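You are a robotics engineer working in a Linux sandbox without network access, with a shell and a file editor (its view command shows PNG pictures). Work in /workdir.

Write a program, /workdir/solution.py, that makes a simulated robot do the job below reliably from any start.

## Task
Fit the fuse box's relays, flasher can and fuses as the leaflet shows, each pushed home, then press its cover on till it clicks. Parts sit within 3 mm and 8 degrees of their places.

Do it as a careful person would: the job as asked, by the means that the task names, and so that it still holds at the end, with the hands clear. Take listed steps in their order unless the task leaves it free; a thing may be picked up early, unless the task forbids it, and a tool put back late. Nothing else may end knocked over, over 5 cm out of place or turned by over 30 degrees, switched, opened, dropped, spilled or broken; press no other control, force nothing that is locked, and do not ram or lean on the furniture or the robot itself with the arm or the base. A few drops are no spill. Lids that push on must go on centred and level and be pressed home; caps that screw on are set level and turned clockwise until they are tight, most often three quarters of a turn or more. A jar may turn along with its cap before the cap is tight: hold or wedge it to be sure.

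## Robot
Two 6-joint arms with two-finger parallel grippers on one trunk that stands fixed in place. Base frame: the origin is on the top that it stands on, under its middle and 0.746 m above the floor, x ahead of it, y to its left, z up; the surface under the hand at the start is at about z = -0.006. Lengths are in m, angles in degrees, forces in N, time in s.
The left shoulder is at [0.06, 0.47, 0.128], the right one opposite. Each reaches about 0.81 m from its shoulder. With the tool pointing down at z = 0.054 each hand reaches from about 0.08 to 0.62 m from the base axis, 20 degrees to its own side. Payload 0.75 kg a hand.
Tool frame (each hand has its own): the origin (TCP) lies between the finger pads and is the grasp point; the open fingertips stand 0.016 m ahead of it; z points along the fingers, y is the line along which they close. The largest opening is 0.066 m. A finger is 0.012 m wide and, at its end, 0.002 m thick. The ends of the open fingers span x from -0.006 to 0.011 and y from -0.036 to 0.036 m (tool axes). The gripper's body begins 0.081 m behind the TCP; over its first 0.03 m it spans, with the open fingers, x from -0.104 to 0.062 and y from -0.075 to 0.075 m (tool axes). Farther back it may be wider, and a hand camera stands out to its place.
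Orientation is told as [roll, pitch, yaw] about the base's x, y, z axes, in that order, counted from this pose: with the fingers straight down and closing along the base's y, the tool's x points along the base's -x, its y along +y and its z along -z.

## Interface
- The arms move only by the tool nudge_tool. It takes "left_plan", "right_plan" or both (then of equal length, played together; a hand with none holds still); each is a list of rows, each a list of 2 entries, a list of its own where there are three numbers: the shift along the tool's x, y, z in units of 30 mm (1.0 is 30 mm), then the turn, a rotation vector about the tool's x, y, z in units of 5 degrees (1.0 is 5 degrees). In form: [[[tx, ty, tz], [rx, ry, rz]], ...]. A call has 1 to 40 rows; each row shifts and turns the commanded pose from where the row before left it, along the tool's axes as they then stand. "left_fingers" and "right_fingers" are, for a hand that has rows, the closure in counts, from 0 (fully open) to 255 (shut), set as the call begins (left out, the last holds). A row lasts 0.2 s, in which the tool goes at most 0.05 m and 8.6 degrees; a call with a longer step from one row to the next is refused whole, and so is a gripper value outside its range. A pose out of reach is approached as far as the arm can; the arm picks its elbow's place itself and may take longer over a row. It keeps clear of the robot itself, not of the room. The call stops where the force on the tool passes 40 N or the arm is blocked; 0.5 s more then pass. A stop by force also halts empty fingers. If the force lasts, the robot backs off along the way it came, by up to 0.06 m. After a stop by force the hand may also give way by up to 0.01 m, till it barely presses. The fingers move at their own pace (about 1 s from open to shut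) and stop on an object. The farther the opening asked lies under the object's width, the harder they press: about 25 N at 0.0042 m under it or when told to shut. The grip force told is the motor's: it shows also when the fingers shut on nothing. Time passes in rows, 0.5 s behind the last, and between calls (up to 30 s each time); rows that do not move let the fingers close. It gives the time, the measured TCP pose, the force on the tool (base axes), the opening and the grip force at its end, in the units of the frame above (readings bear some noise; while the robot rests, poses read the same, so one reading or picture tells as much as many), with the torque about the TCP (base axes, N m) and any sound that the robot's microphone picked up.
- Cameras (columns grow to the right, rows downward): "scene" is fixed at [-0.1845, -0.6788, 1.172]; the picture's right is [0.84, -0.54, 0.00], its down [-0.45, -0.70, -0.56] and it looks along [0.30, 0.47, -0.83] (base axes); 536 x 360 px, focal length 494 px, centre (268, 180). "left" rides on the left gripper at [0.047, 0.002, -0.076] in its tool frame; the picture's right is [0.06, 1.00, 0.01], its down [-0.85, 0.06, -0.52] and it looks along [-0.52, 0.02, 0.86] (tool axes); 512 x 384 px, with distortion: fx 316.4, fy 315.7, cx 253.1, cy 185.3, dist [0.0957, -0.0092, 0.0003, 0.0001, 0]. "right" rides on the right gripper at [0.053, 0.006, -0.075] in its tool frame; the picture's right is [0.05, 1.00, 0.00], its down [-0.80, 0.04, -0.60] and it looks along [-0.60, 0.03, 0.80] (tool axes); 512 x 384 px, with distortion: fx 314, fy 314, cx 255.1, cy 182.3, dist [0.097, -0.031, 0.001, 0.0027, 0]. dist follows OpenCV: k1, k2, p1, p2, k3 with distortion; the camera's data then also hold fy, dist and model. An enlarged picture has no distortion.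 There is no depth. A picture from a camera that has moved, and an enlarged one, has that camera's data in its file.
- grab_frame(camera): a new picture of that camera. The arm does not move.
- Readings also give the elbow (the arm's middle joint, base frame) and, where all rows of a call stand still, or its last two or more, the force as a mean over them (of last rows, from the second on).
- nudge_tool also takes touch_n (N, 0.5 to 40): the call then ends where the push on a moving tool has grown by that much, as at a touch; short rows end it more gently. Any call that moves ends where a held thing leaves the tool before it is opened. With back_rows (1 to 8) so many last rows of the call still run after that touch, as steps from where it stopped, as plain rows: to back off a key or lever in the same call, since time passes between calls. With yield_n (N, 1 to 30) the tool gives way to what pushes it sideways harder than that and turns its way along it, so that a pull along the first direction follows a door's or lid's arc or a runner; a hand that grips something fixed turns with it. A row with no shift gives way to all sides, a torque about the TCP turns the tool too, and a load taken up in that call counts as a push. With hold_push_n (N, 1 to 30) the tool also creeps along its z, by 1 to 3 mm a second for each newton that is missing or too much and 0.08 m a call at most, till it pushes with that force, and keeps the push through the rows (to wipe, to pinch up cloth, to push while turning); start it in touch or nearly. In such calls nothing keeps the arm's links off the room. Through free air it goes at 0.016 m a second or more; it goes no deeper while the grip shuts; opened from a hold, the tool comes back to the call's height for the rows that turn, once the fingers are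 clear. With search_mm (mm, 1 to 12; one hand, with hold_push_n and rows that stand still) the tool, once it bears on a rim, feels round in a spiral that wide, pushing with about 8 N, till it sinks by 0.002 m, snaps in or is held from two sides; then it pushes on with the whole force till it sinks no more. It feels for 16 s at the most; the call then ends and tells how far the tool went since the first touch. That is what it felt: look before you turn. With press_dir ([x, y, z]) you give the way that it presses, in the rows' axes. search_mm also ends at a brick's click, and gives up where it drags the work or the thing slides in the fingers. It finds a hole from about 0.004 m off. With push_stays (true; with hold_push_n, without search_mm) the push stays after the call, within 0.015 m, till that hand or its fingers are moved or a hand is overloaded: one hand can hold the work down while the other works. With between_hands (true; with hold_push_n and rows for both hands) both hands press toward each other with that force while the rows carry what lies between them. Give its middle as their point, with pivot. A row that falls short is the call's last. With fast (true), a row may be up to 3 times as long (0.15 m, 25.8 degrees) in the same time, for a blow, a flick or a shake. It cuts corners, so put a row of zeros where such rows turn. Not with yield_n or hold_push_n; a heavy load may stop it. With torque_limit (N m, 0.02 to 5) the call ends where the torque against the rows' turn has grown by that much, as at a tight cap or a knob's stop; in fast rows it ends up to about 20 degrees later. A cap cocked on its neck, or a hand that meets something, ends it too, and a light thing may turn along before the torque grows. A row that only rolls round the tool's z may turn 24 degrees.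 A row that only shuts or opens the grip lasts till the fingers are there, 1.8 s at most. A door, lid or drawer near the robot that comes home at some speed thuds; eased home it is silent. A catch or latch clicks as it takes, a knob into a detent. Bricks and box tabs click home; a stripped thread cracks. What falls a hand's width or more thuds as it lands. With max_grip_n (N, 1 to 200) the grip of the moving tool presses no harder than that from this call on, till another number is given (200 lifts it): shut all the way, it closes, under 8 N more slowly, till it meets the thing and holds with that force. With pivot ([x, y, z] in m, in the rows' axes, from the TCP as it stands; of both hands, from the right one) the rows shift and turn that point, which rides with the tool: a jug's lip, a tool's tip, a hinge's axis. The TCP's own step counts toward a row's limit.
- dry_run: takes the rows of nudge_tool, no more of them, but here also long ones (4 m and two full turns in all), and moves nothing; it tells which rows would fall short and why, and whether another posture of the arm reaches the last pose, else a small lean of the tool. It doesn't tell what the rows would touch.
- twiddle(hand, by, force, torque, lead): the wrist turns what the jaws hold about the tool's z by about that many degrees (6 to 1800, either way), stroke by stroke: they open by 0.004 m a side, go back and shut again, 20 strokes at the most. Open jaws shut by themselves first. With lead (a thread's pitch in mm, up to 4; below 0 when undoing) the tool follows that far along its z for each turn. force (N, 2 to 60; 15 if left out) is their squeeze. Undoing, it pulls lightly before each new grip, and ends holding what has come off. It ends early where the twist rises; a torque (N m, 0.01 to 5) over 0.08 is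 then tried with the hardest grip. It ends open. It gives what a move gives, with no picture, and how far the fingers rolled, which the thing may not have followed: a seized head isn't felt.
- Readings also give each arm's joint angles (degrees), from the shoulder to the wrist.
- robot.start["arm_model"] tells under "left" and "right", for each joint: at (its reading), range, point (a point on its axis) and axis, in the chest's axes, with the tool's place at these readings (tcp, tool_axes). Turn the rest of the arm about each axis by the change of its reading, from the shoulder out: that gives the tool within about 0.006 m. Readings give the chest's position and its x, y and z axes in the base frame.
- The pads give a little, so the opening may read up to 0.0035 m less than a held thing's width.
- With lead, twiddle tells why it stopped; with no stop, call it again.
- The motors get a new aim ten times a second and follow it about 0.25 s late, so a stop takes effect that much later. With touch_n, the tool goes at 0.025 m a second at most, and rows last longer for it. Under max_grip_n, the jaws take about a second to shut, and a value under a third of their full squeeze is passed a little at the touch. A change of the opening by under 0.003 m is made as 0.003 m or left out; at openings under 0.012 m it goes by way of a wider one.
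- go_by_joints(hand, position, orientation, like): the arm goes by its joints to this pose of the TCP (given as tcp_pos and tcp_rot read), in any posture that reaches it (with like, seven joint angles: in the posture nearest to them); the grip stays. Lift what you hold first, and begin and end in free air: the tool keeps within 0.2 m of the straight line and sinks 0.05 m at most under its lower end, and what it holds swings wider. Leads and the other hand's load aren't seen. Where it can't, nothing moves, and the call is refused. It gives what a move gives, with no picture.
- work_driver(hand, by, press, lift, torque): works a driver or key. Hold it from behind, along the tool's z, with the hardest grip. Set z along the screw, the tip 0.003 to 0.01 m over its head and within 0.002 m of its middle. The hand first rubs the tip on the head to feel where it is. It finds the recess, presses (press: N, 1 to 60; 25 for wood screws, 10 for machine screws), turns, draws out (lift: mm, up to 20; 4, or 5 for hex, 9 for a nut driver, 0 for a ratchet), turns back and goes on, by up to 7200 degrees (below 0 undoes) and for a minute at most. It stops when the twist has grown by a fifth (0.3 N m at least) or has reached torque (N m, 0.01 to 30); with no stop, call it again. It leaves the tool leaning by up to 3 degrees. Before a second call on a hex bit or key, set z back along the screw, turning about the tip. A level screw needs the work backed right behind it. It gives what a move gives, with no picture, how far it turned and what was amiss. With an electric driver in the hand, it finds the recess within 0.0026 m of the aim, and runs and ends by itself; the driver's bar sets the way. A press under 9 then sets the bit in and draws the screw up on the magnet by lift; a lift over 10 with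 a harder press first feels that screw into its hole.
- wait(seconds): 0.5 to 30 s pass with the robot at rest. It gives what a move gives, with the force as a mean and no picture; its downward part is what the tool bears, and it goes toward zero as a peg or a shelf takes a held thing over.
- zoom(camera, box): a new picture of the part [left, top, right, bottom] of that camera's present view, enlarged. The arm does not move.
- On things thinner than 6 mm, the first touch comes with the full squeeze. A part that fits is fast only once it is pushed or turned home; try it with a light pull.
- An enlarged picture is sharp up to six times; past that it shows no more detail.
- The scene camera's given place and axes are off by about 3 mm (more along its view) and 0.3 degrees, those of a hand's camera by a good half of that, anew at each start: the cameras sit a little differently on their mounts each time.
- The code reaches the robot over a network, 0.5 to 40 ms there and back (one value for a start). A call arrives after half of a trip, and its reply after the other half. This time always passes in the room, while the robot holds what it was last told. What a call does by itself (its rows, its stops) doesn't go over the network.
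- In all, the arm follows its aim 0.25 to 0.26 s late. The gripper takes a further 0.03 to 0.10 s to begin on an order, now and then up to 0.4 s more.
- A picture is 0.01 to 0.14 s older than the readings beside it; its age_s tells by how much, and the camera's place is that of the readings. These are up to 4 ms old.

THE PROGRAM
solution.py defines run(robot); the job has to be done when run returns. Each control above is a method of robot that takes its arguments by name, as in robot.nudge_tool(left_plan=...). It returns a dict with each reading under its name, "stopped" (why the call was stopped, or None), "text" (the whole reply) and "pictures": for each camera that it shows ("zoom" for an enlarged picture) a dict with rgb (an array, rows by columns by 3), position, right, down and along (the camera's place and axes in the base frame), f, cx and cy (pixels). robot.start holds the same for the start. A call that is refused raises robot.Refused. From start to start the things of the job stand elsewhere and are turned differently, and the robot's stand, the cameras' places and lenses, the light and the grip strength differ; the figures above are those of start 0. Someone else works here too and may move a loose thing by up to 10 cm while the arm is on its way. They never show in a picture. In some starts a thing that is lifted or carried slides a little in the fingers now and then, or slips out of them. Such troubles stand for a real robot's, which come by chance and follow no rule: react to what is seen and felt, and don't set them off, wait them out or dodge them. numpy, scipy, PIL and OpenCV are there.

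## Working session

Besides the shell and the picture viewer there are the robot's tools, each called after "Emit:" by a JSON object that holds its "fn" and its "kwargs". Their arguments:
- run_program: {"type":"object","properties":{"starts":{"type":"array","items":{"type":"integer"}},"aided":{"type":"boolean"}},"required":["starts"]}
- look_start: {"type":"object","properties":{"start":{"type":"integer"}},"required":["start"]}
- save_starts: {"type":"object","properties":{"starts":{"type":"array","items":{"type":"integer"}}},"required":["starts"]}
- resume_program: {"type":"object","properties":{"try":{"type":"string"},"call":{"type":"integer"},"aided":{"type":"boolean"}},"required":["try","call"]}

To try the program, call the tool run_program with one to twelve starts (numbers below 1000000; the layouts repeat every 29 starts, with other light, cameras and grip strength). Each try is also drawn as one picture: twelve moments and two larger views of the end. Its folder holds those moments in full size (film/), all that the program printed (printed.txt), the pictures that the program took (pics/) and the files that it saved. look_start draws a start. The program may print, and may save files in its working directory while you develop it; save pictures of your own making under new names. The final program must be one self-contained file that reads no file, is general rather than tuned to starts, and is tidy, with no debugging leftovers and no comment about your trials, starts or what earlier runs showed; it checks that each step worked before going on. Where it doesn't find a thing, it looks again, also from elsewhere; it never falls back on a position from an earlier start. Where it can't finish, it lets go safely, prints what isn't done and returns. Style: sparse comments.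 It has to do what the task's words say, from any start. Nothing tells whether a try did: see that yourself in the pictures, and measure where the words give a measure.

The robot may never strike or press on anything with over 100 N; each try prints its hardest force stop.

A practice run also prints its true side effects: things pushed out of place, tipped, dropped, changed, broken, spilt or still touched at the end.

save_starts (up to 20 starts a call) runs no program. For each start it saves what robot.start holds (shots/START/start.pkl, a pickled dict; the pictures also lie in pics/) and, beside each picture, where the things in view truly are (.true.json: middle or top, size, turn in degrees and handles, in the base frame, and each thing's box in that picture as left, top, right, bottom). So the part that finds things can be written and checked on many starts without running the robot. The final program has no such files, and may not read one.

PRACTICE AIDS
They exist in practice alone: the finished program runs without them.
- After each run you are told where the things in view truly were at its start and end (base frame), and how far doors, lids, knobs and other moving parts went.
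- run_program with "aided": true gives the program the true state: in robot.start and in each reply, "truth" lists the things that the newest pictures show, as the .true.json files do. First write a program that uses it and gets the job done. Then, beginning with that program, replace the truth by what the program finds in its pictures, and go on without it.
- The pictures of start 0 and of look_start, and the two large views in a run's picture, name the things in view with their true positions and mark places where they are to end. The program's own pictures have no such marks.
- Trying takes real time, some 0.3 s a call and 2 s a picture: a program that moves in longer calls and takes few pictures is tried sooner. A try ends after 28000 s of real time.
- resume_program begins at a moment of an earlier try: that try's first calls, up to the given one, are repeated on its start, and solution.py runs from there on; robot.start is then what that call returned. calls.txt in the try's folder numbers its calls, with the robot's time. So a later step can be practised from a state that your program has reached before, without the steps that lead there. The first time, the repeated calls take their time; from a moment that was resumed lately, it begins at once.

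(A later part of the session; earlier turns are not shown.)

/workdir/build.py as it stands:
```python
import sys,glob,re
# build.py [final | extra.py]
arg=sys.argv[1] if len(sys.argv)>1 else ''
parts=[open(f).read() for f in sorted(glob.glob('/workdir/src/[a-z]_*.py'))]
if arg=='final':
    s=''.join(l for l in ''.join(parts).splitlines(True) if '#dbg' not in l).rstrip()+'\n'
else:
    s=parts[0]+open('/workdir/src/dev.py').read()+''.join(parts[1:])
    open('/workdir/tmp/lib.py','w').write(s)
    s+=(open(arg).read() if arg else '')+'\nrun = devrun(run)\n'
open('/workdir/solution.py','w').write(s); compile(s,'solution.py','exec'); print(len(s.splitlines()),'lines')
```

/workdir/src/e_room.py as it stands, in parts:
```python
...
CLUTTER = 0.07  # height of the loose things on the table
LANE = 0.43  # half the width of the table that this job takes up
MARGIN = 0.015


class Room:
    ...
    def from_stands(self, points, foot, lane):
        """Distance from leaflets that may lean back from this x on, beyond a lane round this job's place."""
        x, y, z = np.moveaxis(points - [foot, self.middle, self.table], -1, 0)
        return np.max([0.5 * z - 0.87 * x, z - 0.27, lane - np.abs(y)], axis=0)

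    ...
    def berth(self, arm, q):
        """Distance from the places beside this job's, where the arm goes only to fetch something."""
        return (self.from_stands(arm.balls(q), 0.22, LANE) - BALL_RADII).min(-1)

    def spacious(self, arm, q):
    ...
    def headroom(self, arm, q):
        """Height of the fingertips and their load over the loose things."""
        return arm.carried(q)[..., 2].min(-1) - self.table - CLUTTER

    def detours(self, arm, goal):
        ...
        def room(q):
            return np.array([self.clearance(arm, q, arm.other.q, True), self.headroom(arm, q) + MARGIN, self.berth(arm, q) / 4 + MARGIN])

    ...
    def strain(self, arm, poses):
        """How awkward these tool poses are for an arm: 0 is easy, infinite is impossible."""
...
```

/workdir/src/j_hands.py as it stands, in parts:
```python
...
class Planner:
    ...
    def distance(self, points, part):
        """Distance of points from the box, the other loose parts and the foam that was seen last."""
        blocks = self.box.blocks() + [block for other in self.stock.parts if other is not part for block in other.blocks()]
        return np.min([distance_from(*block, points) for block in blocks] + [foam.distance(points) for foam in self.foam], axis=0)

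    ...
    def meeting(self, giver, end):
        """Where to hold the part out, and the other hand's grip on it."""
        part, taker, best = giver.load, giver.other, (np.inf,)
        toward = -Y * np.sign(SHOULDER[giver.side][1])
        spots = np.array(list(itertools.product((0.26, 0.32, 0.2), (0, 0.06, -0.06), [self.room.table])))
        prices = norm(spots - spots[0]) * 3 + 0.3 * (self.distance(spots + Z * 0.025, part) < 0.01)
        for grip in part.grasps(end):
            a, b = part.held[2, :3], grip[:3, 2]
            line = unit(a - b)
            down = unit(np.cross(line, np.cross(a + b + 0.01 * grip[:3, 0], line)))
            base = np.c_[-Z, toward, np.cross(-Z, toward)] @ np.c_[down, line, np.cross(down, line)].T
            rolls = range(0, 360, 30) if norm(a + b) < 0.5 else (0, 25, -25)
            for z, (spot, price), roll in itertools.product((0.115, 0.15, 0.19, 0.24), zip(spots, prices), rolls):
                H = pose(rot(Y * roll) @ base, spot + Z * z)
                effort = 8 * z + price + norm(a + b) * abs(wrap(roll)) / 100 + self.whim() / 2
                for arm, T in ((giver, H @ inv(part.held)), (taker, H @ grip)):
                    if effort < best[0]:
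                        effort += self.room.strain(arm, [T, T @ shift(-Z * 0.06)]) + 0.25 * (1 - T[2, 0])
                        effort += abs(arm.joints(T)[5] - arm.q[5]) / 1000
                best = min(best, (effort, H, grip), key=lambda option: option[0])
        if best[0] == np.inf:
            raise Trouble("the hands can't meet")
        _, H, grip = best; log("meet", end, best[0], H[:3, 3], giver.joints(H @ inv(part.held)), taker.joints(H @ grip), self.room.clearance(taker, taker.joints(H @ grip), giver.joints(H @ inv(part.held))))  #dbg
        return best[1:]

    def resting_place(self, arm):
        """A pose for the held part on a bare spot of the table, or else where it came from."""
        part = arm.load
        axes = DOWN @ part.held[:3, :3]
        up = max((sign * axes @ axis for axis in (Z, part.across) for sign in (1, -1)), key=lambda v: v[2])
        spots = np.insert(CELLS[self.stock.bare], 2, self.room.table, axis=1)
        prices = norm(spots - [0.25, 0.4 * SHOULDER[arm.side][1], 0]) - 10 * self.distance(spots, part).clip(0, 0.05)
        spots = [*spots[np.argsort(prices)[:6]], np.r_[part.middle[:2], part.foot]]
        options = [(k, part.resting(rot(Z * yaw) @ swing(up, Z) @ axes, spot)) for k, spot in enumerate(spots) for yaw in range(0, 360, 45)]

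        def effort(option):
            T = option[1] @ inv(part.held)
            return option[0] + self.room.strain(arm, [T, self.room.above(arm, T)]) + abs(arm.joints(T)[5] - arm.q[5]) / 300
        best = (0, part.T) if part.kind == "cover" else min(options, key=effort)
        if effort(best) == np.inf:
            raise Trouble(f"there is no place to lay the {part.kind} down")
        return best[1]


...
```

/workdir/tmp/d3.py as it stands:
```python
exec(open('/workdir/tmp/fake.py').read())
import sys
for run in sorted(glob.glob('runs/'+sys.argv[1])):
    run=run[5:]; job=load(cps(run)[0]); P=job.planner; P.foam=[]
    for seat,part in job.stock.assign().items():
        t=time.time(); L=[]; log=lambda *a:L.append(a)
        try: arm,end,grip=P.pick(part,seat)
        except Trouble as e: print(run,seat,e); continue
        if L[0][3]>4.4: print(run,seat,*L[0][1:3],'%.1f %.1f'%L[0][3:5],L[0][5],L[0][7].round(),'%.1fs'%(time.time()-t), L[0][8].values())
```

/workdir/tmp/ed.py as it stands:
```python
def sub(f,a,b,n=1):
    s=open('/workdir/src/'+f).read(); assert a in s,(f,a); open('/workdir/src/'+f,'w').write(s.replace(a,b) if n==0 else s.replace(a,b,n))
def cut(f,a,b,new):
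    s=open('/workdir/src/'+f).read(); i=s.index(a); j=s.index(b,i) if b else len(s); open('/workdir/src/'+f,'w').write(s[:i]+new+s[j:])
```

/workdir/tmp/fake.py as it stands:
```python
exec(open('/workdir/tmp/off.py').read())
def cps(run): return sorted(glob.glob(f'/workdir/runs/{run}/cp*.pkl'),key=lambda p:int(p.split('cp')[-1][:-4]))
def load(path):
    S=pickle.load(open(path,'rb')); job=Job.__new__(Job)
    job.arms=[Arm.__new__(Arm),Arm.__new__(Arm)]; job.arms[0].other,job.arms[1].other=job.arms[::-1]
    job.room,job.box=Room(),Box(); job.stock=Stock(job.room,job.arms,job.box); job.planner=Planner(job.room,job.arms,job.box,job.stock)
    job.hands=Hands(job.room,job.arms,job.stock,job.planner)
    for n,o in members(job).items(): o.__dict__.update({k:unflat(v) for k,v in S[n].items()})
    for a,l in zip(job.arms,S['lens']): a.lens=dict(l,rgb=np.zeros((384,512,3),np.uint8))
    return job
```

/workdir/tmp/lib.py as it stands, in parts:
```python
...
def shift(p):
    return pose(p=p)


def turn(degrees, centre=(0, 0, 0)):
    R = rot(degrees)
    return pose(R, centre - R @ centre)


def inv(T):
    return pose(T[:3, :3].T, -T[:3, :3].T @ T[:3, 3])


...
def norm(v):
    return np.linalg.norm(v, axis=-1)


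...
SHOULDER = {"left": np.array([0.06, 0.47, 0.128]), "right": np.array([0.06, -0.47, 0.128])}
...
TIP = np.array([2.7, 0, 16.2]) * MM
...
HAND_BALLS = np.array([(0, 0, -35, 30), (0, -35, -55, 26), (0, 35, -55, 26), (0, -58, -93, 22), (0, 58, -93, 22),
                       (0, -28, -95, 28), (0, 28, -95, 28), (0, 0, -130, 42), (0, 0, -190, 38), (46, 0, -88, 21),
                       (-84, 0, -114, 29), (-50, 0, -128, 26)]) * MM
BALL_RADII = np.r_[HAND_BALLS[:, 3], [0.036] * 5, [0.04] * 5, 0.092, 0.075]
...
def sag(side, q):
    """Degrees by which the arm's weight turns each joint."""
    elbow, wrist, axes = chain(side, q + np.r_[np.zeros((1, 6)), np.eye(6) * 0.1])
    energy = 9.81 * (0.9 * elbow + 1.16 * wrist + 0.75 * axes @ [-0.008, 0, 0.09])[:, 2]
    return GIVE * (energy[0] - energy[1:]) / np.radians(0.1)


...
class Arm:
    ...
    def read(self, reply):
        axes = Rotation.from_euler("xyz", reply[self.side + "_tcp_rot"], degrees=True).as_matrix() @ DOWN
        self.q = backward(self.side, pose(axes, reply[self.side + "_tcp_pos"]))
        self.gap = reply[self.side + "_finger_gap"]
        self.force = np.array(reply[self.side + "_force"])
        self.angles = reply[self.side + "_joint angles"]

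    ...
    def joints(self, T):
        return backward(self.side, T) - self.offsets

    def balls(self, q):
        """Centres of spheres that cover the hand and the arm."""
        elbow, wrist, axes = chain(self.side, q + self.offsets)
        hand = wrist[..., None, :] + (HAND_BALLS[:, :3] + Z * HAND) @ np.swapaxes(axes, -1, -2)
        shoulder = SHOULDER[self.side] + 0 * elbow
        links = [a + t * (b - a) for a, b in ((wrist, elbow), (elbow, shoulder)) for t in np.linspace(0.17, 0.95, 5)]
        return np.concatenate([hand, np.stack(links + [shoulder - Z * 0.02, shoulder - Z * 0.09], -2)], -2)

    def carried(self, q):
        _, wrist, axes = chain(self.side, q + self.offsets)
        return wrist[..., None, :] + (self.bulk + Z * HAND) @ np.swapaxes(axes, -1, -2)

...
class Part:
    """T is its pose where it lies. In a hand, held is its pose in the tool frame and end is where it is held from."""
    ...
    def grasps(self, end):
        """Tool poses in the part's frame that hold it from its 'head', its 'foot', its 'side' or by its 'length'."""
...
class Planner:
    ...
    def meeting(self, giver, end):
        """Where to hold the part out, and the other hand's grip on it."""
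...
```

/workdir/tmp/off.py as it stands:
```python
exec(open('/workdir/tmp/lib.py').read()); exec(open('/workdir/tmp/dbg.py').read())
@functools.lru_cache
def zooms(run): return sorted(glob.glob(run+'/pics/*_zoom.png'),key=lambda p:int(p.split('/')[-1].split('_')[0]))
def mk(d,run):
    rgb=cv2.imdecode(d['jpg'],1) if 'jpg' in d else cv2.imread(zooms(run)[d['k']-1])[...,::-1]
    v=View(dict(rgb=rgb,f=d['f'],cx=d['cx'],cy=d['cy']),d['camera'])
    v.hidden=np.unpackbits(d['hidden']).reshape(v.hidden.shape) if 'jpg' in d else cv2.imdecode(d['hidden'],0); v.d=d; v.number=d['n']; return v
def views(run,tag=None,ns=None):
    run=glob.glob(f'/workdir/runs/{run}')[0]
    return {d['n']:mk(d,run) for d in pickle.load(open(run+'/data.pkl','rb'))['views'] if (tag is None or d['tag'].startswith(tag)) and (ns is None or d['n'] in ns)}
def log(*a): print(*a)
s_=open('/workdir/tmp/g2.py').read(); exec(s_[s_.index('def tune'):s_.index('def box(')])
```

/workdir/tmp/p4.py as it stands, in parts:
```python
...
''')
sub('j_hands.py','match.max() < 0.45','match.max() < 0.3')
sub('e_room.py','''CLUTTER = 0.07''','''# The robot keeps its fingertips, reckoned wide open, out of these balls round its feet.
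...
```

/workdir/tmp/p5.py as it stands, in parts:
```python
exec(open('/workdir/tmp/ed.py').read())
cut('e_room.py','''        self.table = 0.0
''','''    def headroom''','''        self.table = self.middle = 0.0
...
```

View /workdir/tmp/m.png

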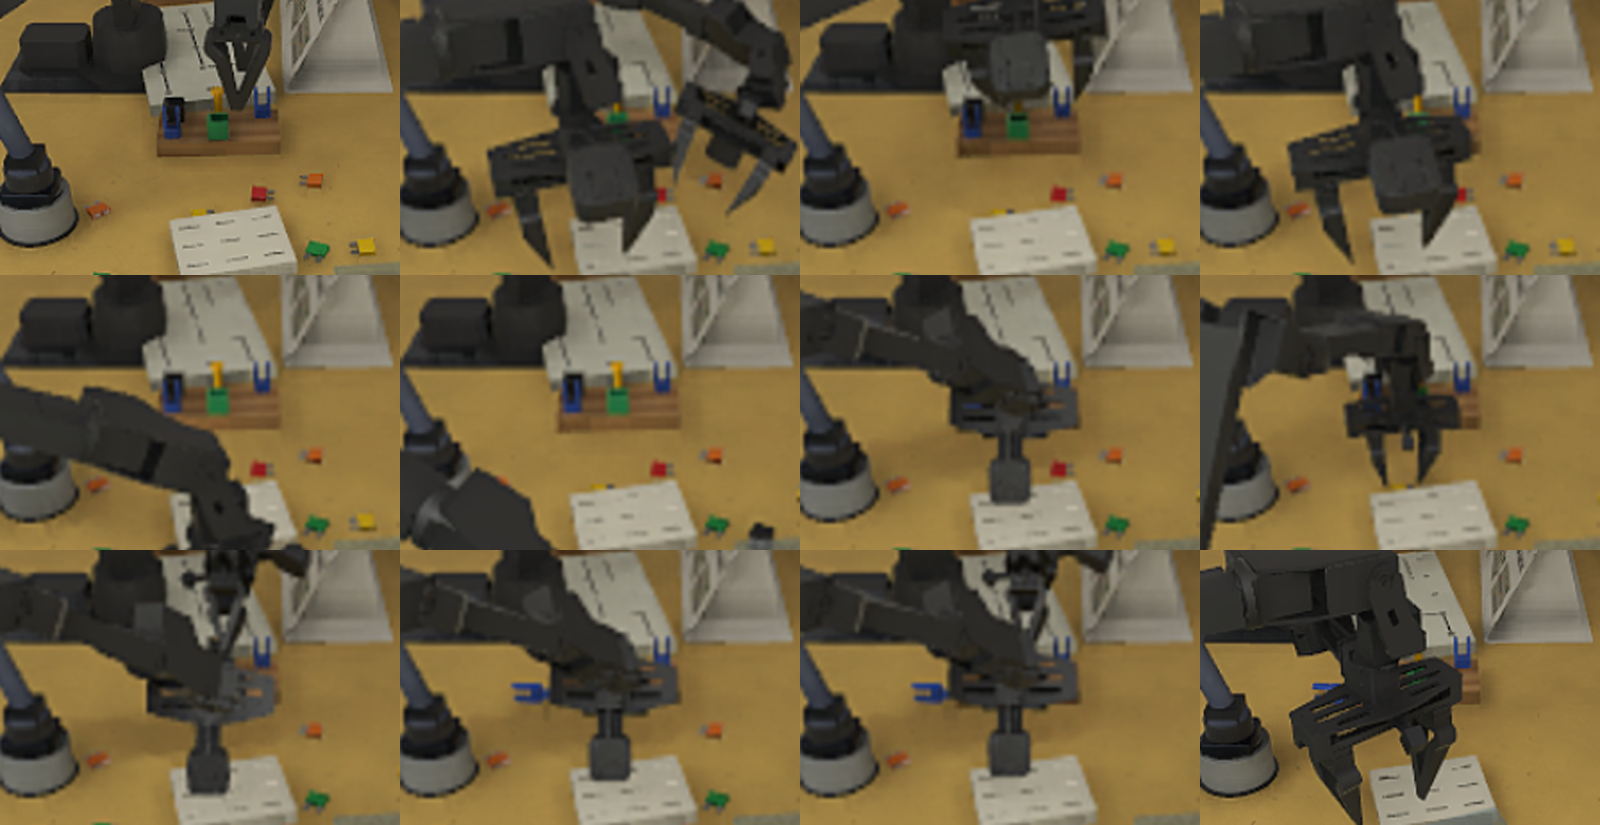

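```bash
cd /workdir; cat > tmp/d13.py <<'E'
exec(open('/workdir/tmp/fake.py').read())
import sys
run=sys.argv[1]
job=load(cps(run)[0]); A={a.side:a for a in job.arms}
D=pickle.load(open(f'runs/{run}/data.pkl','rb'))
for m in D['moves']:
    a=A[m['side']]; path=[m['before']]+[x+sag(a.side,x) for x in m['aims']]
    qs=np.vstack([np.linspace(p,q,8) for p,q in zip(path,path[1:])]+[m['q'][None]])
    b=a.balls(qs)[:,:-2]; low=b[...,2]-BALL_RADII[:-2]-job.room.table
    low[~((b[...,1]+BALL_RADII[:-2]>0.16)&(b[...,0]>0.1))]=1
    i,k=np.unravel_index(low.argmin(),low.shape)
    if low[i,k]<0.072: print(m['n'],round(m['reply']['clock']),m['tag'],a.side,'ball',k,(b[i,k]*1000).round(),'low',round(low[i,k]*1000),f'{i}/{len(qs)}',m['reply'][a.side+'_force'])
E
python tmp/d13.py 026_start220; grep SOUND runs/026_start220/log.txt | grep -v snap
```

```text
194 268 hand left ball 10 [329. 182.  99.] low 70 40/41 [3.0, -3.7, -3.5]
196 273 insert left ball 10 [329. 182.  99.] low 71 0/33 [-2.5, 0.3, -1.2]
284 393 hand left ball 10 [231. 132.  92.] low 63 33/49 [1.1, -2.0, 1.4]
292 402 hand left ball 10 [189. 177.  90.] low 62 40/41 [2.2, -3.3, -3.4]
294 407 insert left ball 10 [189. 177.  91.] low 62 0/17 [0.0, -1.1, -2.6]
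331 457 hand left ball 10 [230. 131.  93.] low 64 33/49 [0.9, -1.2, 1.7]
339 466 hand left ball 10 [189. 181.  96.] low 68 40/41 [3.1, -3.3, -2.3]
341 471 insert left ball 10 [189. 181.  97.] low 68 0/17 [0.6, -0.7, -3.1]
387 532 hand left ball 10 [317. 177.  89.] low 61 40/41 [3.1, -3.2, -2.6]
389 536 insert left ball 10 [317. 177.  89.] low 61 0/33 [-3.3, 1.8, -1.6]
645 884 hand left ball 10 [323. 181.  92.] low 64 40/41 [2.5, -3.4, -3.3]
649 891 hand left ball 10 [323. 181.  92.] low 64 0/33 [-2.3, 3.8, -0.6]
730 1006 hand left ball 10 [199. 187.  94.] low 65 31/33 [1.2, -0.8, 2.0]
731 1007 hand left ball 10 [239. 171.  88.] low 60 1/33 [0.9, -0.9, 2.1]
738 1015 hand left ball 10 [199. 187.  94.] low 65 7/17 [0.3, -0.9, 2.4]
739 1017 hand left ball 10 [187. 245.  92.] low 63 40/41 [2.7, -3.7, -3.5]
743 1026 hand left ball 10 [187. 245.  92.] low 63 0/33 [-2.5, 4.3, -0.8]
788 1091 hand left ball 3 [279. 162.  93.] low 72 40/41 [2.5, -3.6, -3.0]
792 1100 hand left ball 3 [279. 162.  93.] low 72 0/17 [0.2, -0.8, -2.9]
853 1179 pick left ball 1 [394. 140.  92.] low 67 31/33 [0.6, -0.6, 1.5]
855 1180 pick left ball 1 [395. 141.  79.] low 54 23/25 [0.5, -0.8, 1.6]
856 1181 pick left ball 1 [394. 139.  69.] low 44 15/17 [-1.8, 1.8, 13.8]
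857 1182 pick left ball 1 [382. 137.  71.] low 46 0/17 [-2.5, 3.0, 5.2]
858 1183 pick left ball 1 [382. 137.  71.] low 46 0/17 [-2.0, 2.6, 0.0]
859 1184 pick left ball 1 [382. 137.  72.] low 46 0/25 [0.6, -0.7, -2.3]
860 1186 pick left ball 1 [382. 137.  95.] low 70 0/33 [0.1, -0.7, -2.8]
907 1258 hand left ball 10 [216. 132.  91.] low 63 37/49 [1.6, -0.8, 1.7]
915 1267 hand left ball 10 [187. 185.  93.] low 65 40/41 [2.1, -4.0, -3.2]
919 1275 hand left ball 10 [187. 186.  93.] low 65 0/17 [0.7, -0.3, -2.2]
951 1320 lay left ball 1 [273. 137.  96.] low 70 55/57 [0.4, -0.8, 1.9]
952 1321 lay left ball 1 [272. 139.  79.] low 54 39/41 [1.2, -1.2, 3.2]
953 1322 lay left ball 1 [270. 144.  75.] low 50 31/33 [0.1, -1.5, 1.4]
954 1324 lay left ball 1 [258. 140.  76.] low 51 0/25 [1.5, -4.0, -2.2]
955 1324 lay left ball 1 [256. 144.  76.] low 51 16/17 [-0.7, 1.3, -2.1]
956 1326 lay left ball 1 [256. 144.  76.] low 51 0/25 [0.5, 0.0, -4.0]
957 1327 lay left ball 1 [257. 143.  97.] low 72 0/25 [-0.2, 0.0, -4.1]
1022 1416 pick left ball 1 [261. 137.  91.] low 66 39/41 [-0.4, -0.8, 2.2]
1024 1418 pick left ball 1 [261. 137.  76.] low 51 23/25 [-0.4, 0.0, 2.5]
1025 1419 pick left ball 1 [262. 139.  65.] low 40 23/25 [-1.8, -0.2, 11.2]
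1026 1420 pick left ball 1 [262. 139.  65.] low 40 7/17 [-0.9, 2.3, 10.7]
1027 1421 pick left ball 1 [250. 136.  70.] low 45 0/25 [0.5, -1.3, -3.5]
1028 1422 pick left ball 1 [250. 136.  95.] low 69 0/33 [0.0, -0.7, -3.1]
[197 276s] SOUND thud
```

```bash
cd /workdir; python - <<'E'
import glob,cv2,numpy as np,re
best={}
for r in sorted(glob.glob('runs/0*_start*')):
    n=int(r.split('start')[1].split('_')[0]); f=glob.glob(r+'/film/00_0s.png')
    if f: best[n%29]=f[0]
print(sorted(best))
ims=[]
for k in sorted(best):
    im=cv2.resize(cv2.imread(best[k]),(320,200),interpolation=cv2.INTER_AREA); im=(255*(im/255.)**0.75).astype(np.uint8)
    cv2.putText(im,str(k),(4,20),0,0.7,(0,255,255),2); ims.append(im)
while len(ims)%5: ims.append(ims[0]*0)
cv2.imwrite('tmp/m.png',np.vstack([np.hstack(ims[i:i+5]) for i in range(0,len(ims),5)]))
E
```

```text
[0, 1, 2, 3, 4, 5, 6, 7, 8, 9, 10, 11, 12, 13, 14, 15, 16, 17, 18, 19, 20, 21, 22, 23, 24, 25, 26, 27, 28]
```

View /workdir/tmp/m.png

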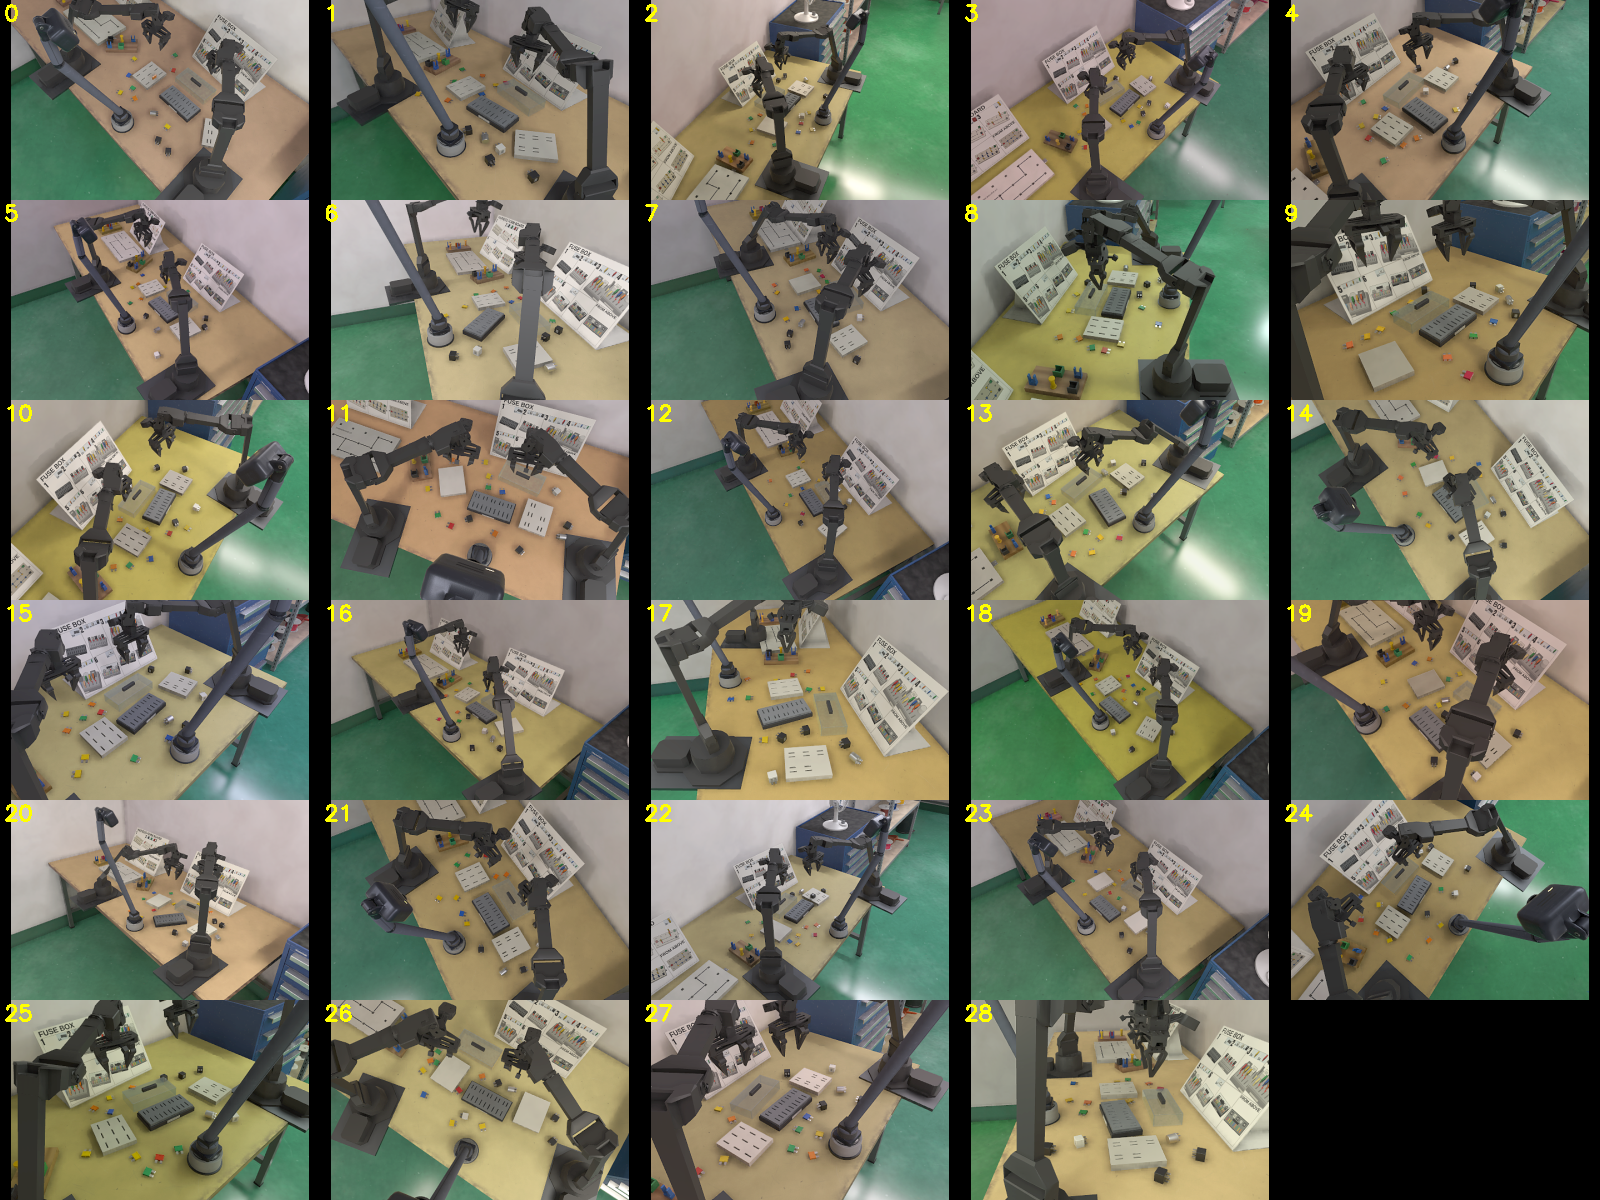

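```bash
cd /workdir; grep -n "middle" src/h_leaflet.py src/f_box.py | grep room; python - <<'E'
import glob,json,numpy as np
f=sorted(glob.glob('shots/*/pics/*.true.json'))
d=json.load(open(f[0])); t=d if isinstance(d,list) else d.get('things',d)
print(type(d), [x for x in t if 'fork' in x['name'] or 'holder' in x['name']][:3])
rows={}
for g in f:
    n=int(g.split('/')[1])%29; d=json.load(open(g)); t=d if isinstance(d,list) else d.get('things',d)
    rows.setdefault(n,[]).extend(t)
for n in sorted(rows):
    c=lambda pat:np.array([x['centre'] for x in rows[n] if 'centre' in x and pat(x['name'])]).reshape(-1,3)
    L=c(lambda s:s=='fuse box leaflet'); F=c(lambda s:'fork' in s or 'holder' in s); P=c(lambda s:s.endswith(('fuse','relay','can')))
    print(n,'leaf',L[0,:2] if len(L) else None,'fork ymin',F[:,1].min() if len(F) else None,'parts',P[:,1].min(),P[:,1].max())
E
```

```text
src/h_leaflet.py:89:            if room.visit(arm, middle, (0.4, 0.45, 0.35), sight_lines((45, 55), headings), -0.2):
src/h_leaflet.py:97:                    room.middle = frame[1, 3]
<class 'dict'> []
0 leaf None fork ymin None parts -0.3 0.254
1 leaf None fork ymin None parts -0.298 0.34
2 leaf None fork ymin None parts -0.343 0.341
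3 leaf None fork ymin None parts -0.325 0.337
4 leaf None fork ymin None parts -0.424 0.263
5 leaf None fork ymin None parts -0.275 0.354
6 leaf None fork ymin 0.403 parts -0.323 0.262
7 leaf None fork ymin None parts -0.403 0.239
8 leaf None fork ymin None parts -0.308 0.321
9 leaf None fork ymin None parts -0.336 0.295
10 leaf None fork ymin None parts -0.431 0.232
11 leaf None fork ymin None parts -0.37 0.301
12 leaf None fork ymin None parts -0.181 0.309
13 leaf None fork ymin None parts -0.343 0.339
14 leaf None fork ymin None parts -0.359 0.285
15 leaf None fork ymin None parts -0.388 0.319
16 leaf None fork ymin None parts -0.248 0.41
17 leaf None fork ymin None parts -0.546 0.101
18 leaf None fork ymin None parts -0.31 0.349
19 leaf None fork ymin 0.266 parts -0.426 0.178
20 leaf None fork ymin None parts -0.412 0.229
21 leaf None fork ymin None parts -0.302 0.354
22 leaf None fork ymin None parts -0.256 0.367
23 leaf None fork ymin None parts -0.268 0.369
24 leaf None fork ymin None parts -0.273 0.299
25 leaf None fork ymin None parts -0.385 0.261
26 leaf None fork ymin None parts -0.319 0.322
27 leaf None fork ymin None parts -0.336 0.375
28 leaf None fork ymin None parts -0.334 0.296
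```

```bash
cd /workdir; cat tmp/d12.py; cat tmp/fake.py; cat src/h_leaflet.py | sed -n 50,102p
```

```text
exec(open('/workdir/tmp/fake.py').read())
import sys
L=[]
def log(*a): L.append(a)
R=[]
for run in sorted(glob.glob('runs/'+sys.argv[1])):
    run=run[5:]; job=load(cps(run)[0]); job.room.middle=(job.room.leaflet[0]@shift(Z*.06))[1,3]; M=pickle.load(open(f'runs/{run}/data.pkl','rb'))['moves']
    qs={}
    for m in M:
        qs[m['side']]=m['q']
        if m['tag'] in('insert','hand','pick') and m['last'] and np.abs(m['q']-m['before']).max()>25:
            arm=job.arms[m['side']=='right']; arm.q=m['before']; arm.other.q=qs[arm.other.side]; p=Part('fuse',0.96); p.held=inv(p.grasps('side')[0]); arm.load=p if m['reply'][m['side']+'_gripper_force']>5 else None; arm.other.load=p if m['tag']=='hand' and not arm.load else None; arm.astray=arm.other.astray=False
            out={}
            def steer(path,gap=None,a=arm): out['p']=[a.q]+path
            def osteer(path,gap=None,a=arm.other): a.q=path[-1]
            arm.steer=steer; arm.other.steer=osteer; L.clear(); t=time.time()
            try: job.room.travel(arm,m['q'])
            except Trouble as e: print(run,m['n'],e); continue
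            R.append(L[-1][1] if L else 0)
            if R[-1]>14: print(run,m['n'],L,m['before'].round(),m['q'].round())
    cells=np.c_[CELLS,0*CELLS[:,0]]; S=np.array([mask for a in job.arms for _,_,mask in outlooks(job.room,a,cells)]).sum(0)
    print(run,'least seen part',min(S[norm(CELLS-p.middle[:2]).argmin()] for p in job.stock.parts),'unseen cells',(S==0).sum(),end='; ')
R=np.array(R); print(len(R),(R>0).sum(),R.max())
exec(open('/workdir/tmp/off.py').read())
def cps(run): return sorted(glob.glob(f'/workdir/runs/{run}/cp*.pkl'),key=lambda p:int(p.split('cp')[-1][:-4]))
def load(path):
    S=pickle.load(open(path,'rb')); job=Job.__new__(Job)
    job.arms=[Arm.__new__(Arm),Arm.__new__(Arm)]; job.arms[0].other,job.arms[1].other=job.arms[::-1]
    job.room,job.box=Room(),Box(); job.stock=Stock(job.room,job.arms,job.box); job.planner=Planner(job.room,job.arms,job.box,job.stock)
    job.hands=Hands(job.room,job.arms,job.stock,job.planner)
    for n,o in members(job).items(): o.__dict__.update({k:unflat(v) for k,v in S[n].items()})
    for a,l in zip(job.arms,S['lens']): a.lens=dict(l,rgb=np.zeros((384,512,3),np.uint8))
    return job
    """Hue (degrees) and saturation of a colour."""
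    return cv2.cvtColor(np.float32([[rgb]]), cv2.COLOR_RGB2HSV)[0, 0, :2]


def read_plan(view, T):
    """The kind and colour of the part in each seat; None if the drawing can't be read."""
    def colour(middle, offsets):
        points = np.add(middle, list(offsets))
        return mean_colour(view, apply(T, np.c_[points, 0 * points[:, 0]] * PLAN_SCALE * MM))

    ring = [(s * r * a, s * r * b) for s in (-1, 1) for r in (10, 11, 12) for a, b in ((1, 0), (0, 1))]
    paper = colour((0, 0), itertools.product(range(-90, 91, 15), (-62, 62)))
    deck = colour((0, 0), itertools.product((-85, -70, -55, 55, 70, 85), (-3, 0, 3)))
    sides = [colour(seat, ring) for seat in SEATS[:5]]
    corners = [colour(seat, itertools.product((-12.3, -11.7, 11.7, 12.3), repeat=2)) for seat in SEATS[:5]]
    fuses = [colour(seat, itertools.product((-1.5, 0, 1.5), range(-10, 11, 2))) for seat in SEATS[5:]]
    if any(c is None for c in [paper, deck] + sides + corners + fuses) or min(hue(c / paper)[1] for c in fuses) < 0.25:
        return None
    plan = []
    for side, corner in zip(sides, corners):
        light = side.sum() > deck.sum()
        plan.append(("can" if light and 2 * corner.sum() < (side + deck).sum() else "relay", side / paper))
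    return plan + [("fuse", c / paper) for c in fuses]


def read_leaflet(room, arms):
    for y in (-0.15, -0.3, 0.0, 0.15, -0.22, -0.08, -0.42, 0.3):
        arm, spot = arms[y < 0.1], np.array([0.63, y, room.table + 0.12])
        if not room.visit(arm, spot, (0.48, 0.43, 0.38), sight_lines((52, 60), (-15, 0, 15)), -0.15):
            continue
        view = arm.look()
        sheet, eye = find_sheet(view, spot), view.camera[:3, 3]
        show(view, [(sheet_shape(), sheet.T)], f"sheet {sheet.score:.2f}")  #dbg
        if sheet.score < 0.65:
            continue
        scale = (room.table - eye[2]) / (apply(sheet.T, -Y * SHEET * MM)[2] - eye[2])
        frame = pose(sheet.T, eye + scale * (sheet.T[:3, 3] - eye))
        middle = apply(frame, PLAN * scale * MM)
        for arm, headings in itertools.product((arm, arm.other), ((-10, 0, 10), (-30, 30))):
            if room.visit(arm, middle, (0.4, 0.45, 0.35), sight_lines((45, 55), headings), -0.2):
                view = arm.look(middle, 0.055)
                eye = view.camera[:3, 3]
                fit = track(view, plan_shape(), pose(frame, eye + (middle - eye) / scale), belief(0.015, 3), 0.015)
                show(view, [(plan_shape(), fit.T)], f"plan {fit.score:.2f}")  #dbg
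                plan = read_plan(view, fit.T) if fit.score > 0.65 else None
                if plan:
                    room.leaflet = frame @ shift(-Z * 0.06), SHEET * scale * MM + Z * 0.06
                    room.middle = frame[1, 3]
                    log("plan", [(k[0], *(hue(c) * [1, 100]).astype(int).tolist(), int(c.max() * 100)) for k, c in plan])  #dbg
                    return plan
    raise Trouble("the leaflet couldn't be read")
```

```bash
cd /workdir; cp -r src tmp/src_026; python - <<'E'
exec(open('/workdir/tmp/ed.py').read())
sub('e_room.py','''LANE = 0.43  # half the width of the table that this job takes up
''','''LANE = 0.43  # half the width of the table that this job takes up
SPAN = 0.585  # half the width of the robot's stand; beyond both there may be furniture
''')
sub('e_room.py','''        return (self.from_stands(arm.balls(q), 0.22, LANE) - BALL_RADII).min(-1)
''','''        balls = arm.balls(q)
        furniture = np.maximum(SPAN - np.abs(balls[..., 1]), LANE - np.abs(balls[..., 1] - self.middle))
        return (np.minimum(self.from_stands(balls, 0.22, LANE), furniture) - BALL_RADII).min(-1)
''')
sub('e_room.py','''        """Height of the fingertips and their load over the loose things."""
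        return arm.carried(q)[..., 2].min(-1) - self.table - CLUTTER
''','''        """Height of the hand and its load over the loose things."""
        body = (arm.balls(q)[..., 2] - BALL_RADII)[..., :len(HAND_BALLS)]
        return np.minimum(arm.carried(q)[..., 2].min(-1), body.min(-1)) - self.table - CLUTTER
''')
sub('j_hands.py','(0.115, 0.15, 0.19, 0.24)','(0.115, 0.135, 0.16, 0.19, 0.24)')
sub('j_hands.py','''                        effort += self.room.strain(arm, [T, T @ shift(-Z * 0.06)]) + 0.25 * (1 - T[2, 0])
                        effort += abs(arm.joints(T)[5] - arm.q[5]) / 1000
''','''                        poses = T, T @ shift(-Z * 0.06)
                        q = np.array([arm.joints(P) for P in poses])
                        effort += self.room.strain(arm, poses) + 0.25 * (1 - T[2, 0]) + abs(q[0, 5] - arm.q[5]) / 1000
                        effort += 2 * (self.room.headroom(arm, q).min() < 0.01)
''')
E
python build.py; python tmp/d12.py '026*' 2>&1 | fold -w 200 | tail -30
```

```text
2164 lines
026_start204 552 [('travel attempts', 18)] [ -29.  -25.  115.   -7.   89. -100.] [-20.   8. 106.  -4.  65.  86.]
026_start204 least seen part 28 unseen cells 64; 026_start209 604 [('travel attempts', 16)] [ -31.  -25.  116.   -0.   87. -100.] [-36.  14. 101.   3.  68.  21.]
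026_start209 least seen part 24 unseen cells 63; 026_start217 476 [('travel attempts', 16)] [-30. -25. 115.  -4.  89. -99.] [-37.  39.  61.  -4.  55.  -6.]
026_start217 607 [('travel attempts', 16)] [-30. -25. 115.  -4.  90.  55.] [-47.  42.  57.  22.  92.  67.]
026_start217 least seen part 6 unseen cells 79; 026_start218 least seen part 28 unseen cells 56; 026_start219 least seen part 35 unseen cells 54; 026_start220 521 [('travel attempts', 20)] [ -31.  -24
.  115.    2.   90. -100.] [-37.  51.  43. -23.  73.  64.]
026_start220 850 [('travel attempts', 26)] [-31. -24. 116.   1.  90.  79.] [-51.  27.  81.   4.  70. 137.]
026_start220 least seen part 43 unseen cells 62; 026_start221 177 [('travel attempts', 16)] [ 32. -24. 115.  -4.  88. 100.] [ 36.  -4. 125.  -6.  60.  76.]
026_start221 least seen part 19 unseen cells 57; 026_start222 least seen part 36 unseen cells 59; 026_start223 149 [('travel attempts', 51)] [ 92. -39. 119.   4. 107.  33.] [109. -22. 141. -12.  64. 1
17.]
026_start223 least seen part 45 unseen cells 75; 026_start225 least seen part 32 unseen cells 58; 026_start226 784 [('travel attempts', 16)] [ -30.  -24.  114.   -1.   90. -101.] [-24.  -2. 121.  -4. 
 63.  28.]
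026_start226 least seen part 36 unseen cells 57; 026_start227 least seen part 30 unseen cells 63; 1137 41 51
```

```bash
cd /workdir; cat > tmp/d14.py <<'E'
exec(open('/workdir/tmp/fake.py').read())
import sys,collections
L=[]
def log(*a): L.append(a)
for run in ('026_start220','026_start219','026_start221'):
    job=load(cps(run)[0]); C=collections.Counter(); worst=0; t0=time.time(); n=0
    for kind in ('relay','fuse','can'):
        for giver in job.arms:
            for e0,e1 in (('side','head'),('side','foot'),('foot','head'),('head','side'),('head','foot')):
                for tilt in (0,25,-25) if e0=='side' else (0,):
                    p=Part(kind,0.97); g=p.grasps(e0)[0]@turn(Y*tilt,TIP); p.held=inv(g); p.end=e0; giver.load=p; giver.other.load=None
                    if e0=='side' and (1 if e1=='head' else -1)*p.held[2,2]<=-0.25: continue
                    try: H,grip=job.planner.meeting(giver,e1)
                    except Trouble as e: print(run,kind,giver.side,e0,e1,tilt,e); continue
                    n+=1; C[round(H[2,3]-job.room.table,3)]+=1; worst=max(worst,L[-1][2])
    print(run,sorted(C.items()),'worst',worst,'time each',(time.time()-t0)/n)
E
python tmp/d14.py; grep -h " meet " runs/026*/log.txt | awk '{print $5}' | sort -n | tail -3
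```

```text
026_start220 [(np.float64(0.115), 30), (np.float64(0.16), 12)] worst 1.780235198287832 time each 0.5622219528470721
026_start219 [(np.float64(0.115), 30), (np.float64(0.16), 12)] worst 2.1305090662826114 time each 0.6118906055177961
026_start221 [(np.float64(0.115), 30), (np.float64(0.16), 12)] worst 2.0768580314042255 time each 0.5610152937117077
2.0358
2.0662
2.1023
```

```bash
cd /workdir; python - <<'E'
exec(open('/workdir/tmp/ed.py').read())
sub('j_hands.py','(0.115, 0.135, 0.16, 0.19, 0.24)','(0.115, 0.142, 0.18, 0.24)')
sub('j_hands.py','''        prices = norm(spots - [0.25, 0.4 * SHOULDER[arm.side][1], 0]) - 10 * self.distance(spots, part).clip(0, 0.05)
''','''        handy = 0.25, self.room.middle + 0.4 * SHOULDER[arm.side][1], 0
        prices = norm(spots - handy) - 10 * self.distance(spots, part).clip(0, 0.05)
''')
E
python build.py; python tmp/d14.py; python tmp/d3.py '026*' | cut -c1-110
```

```text
2165 lines
026_start220 [(np.float64(0.115), 30), (np.float64(0.18), 12)] worst 1.8763958826520315 time each 0.5051005681355795
026_start219 [(np.float64(0.115), 30), (np.float64(0.18), 12)] worst 2.1305090662826114 time each 0.48422919568561373
026_start221 [(np.float64(0.115), 30), (np.float64(0.18), 12)] worst 2.0768580314042255 time each 0.472547105380467
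026_start204 5 left side 4.4 1.2 [ 0.97  0.09 -0.21] [467.  84.   2.] 0.3s dict_values([(0.0, None), (0.7, Non
026_start217 9 left length 7.6 0.0 [0.91 0.42 0.  ] [575.  70.   0.] 0.6s dict_values([(0.0, None), (0.0, None
026_start218 9 right side 7.2 0.0 [ 0.97 -0.19 -0.16] [82.  1.  1.] 0.6s dict_values([(0.0, None), (0.0, None)
026_start220 13 left length 7.4 0.0 [ 0.98 -0.21  0.  ] [79. 27.  4.] 0.4s dict_values([(4.0, 'foot'), (0.0, N
026_start221 6 left side 5.4 0.0 [ 0.91 -0.   -0.42] [ 61. 348.  -1.] 0.4s dict_values([(0.0, None), (0.2, Non
026_start222 1 right side 5.5 0.0 [0.98 0.   0.21] [ 222. -427.    8.] 0.3s dict_values([(4.0, 'foot'), (0.0, 
026_start223 1 right side 6.3 0.0 [ 0.91 -0.11 -0.41] [  98. -327.   11.] 0.5s dict_values([(4.2, 'foot'), (0.
026_start223 6 left side 5.4 0.0 [0.9  0.24 0.37] [82. 43.  1.] 0.4s dict_values([(4.0, 'foot'), (0.0, None)])
026_start225 1 right side 4.6 0.0 [ 0.97  0.19 -0.16] [ 65. -74.   5.] 0.3s dict_values([(0.0, None), (4.0, 'f
026_start226 8 left length 9.2 0.0 [ 0.91 -0.41  0.11] [161. 370.  -1.] 0.8s dict_values([(0.0, None), (0.0, N
026_start227 9 left side 4.5 0.0 [ 0.97  0.09 -0.21] [499. 221.   1.] 0.3s dict_values([(0.0, None), (0.0, Non
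```

```bash
cd /workdir; python - <<'E'
exec(open('/workdir/tmp/ed.py').read())
sub('j_hands.py','(0.115, 0.142, 0.18, 0.24)','(0.115, 0.16, 0.2, 0.24)')
E
python build.py; python tmp/d14.py; grep -h " meet " runs/026*/log.txt | sed 's/.*meet [a-z]* [0-9.]* \[\([^]]*\)\].*/\1/' | awk '{print $3}' | sort | uniq -c
```

```text
2165 lines
026_start220 [(np.float64(0.115), 30), (np.float64(0.16), 12)] worst 1.780235198287832 time each 0.3604204370861962
026_start219 [(np.float64(0.115), 30), (np.float64(0.16), 12)] worst 2.1305090662826114 time each 0.4371422699519566
026_start221 [(np.float64(0.115), 30), (np.float64(0.16), 12)] worst 2.0768580314042255 time each 0.4083325181688581
    195 0.11
      3 0.14
     25 0.15
      4 0.19
```

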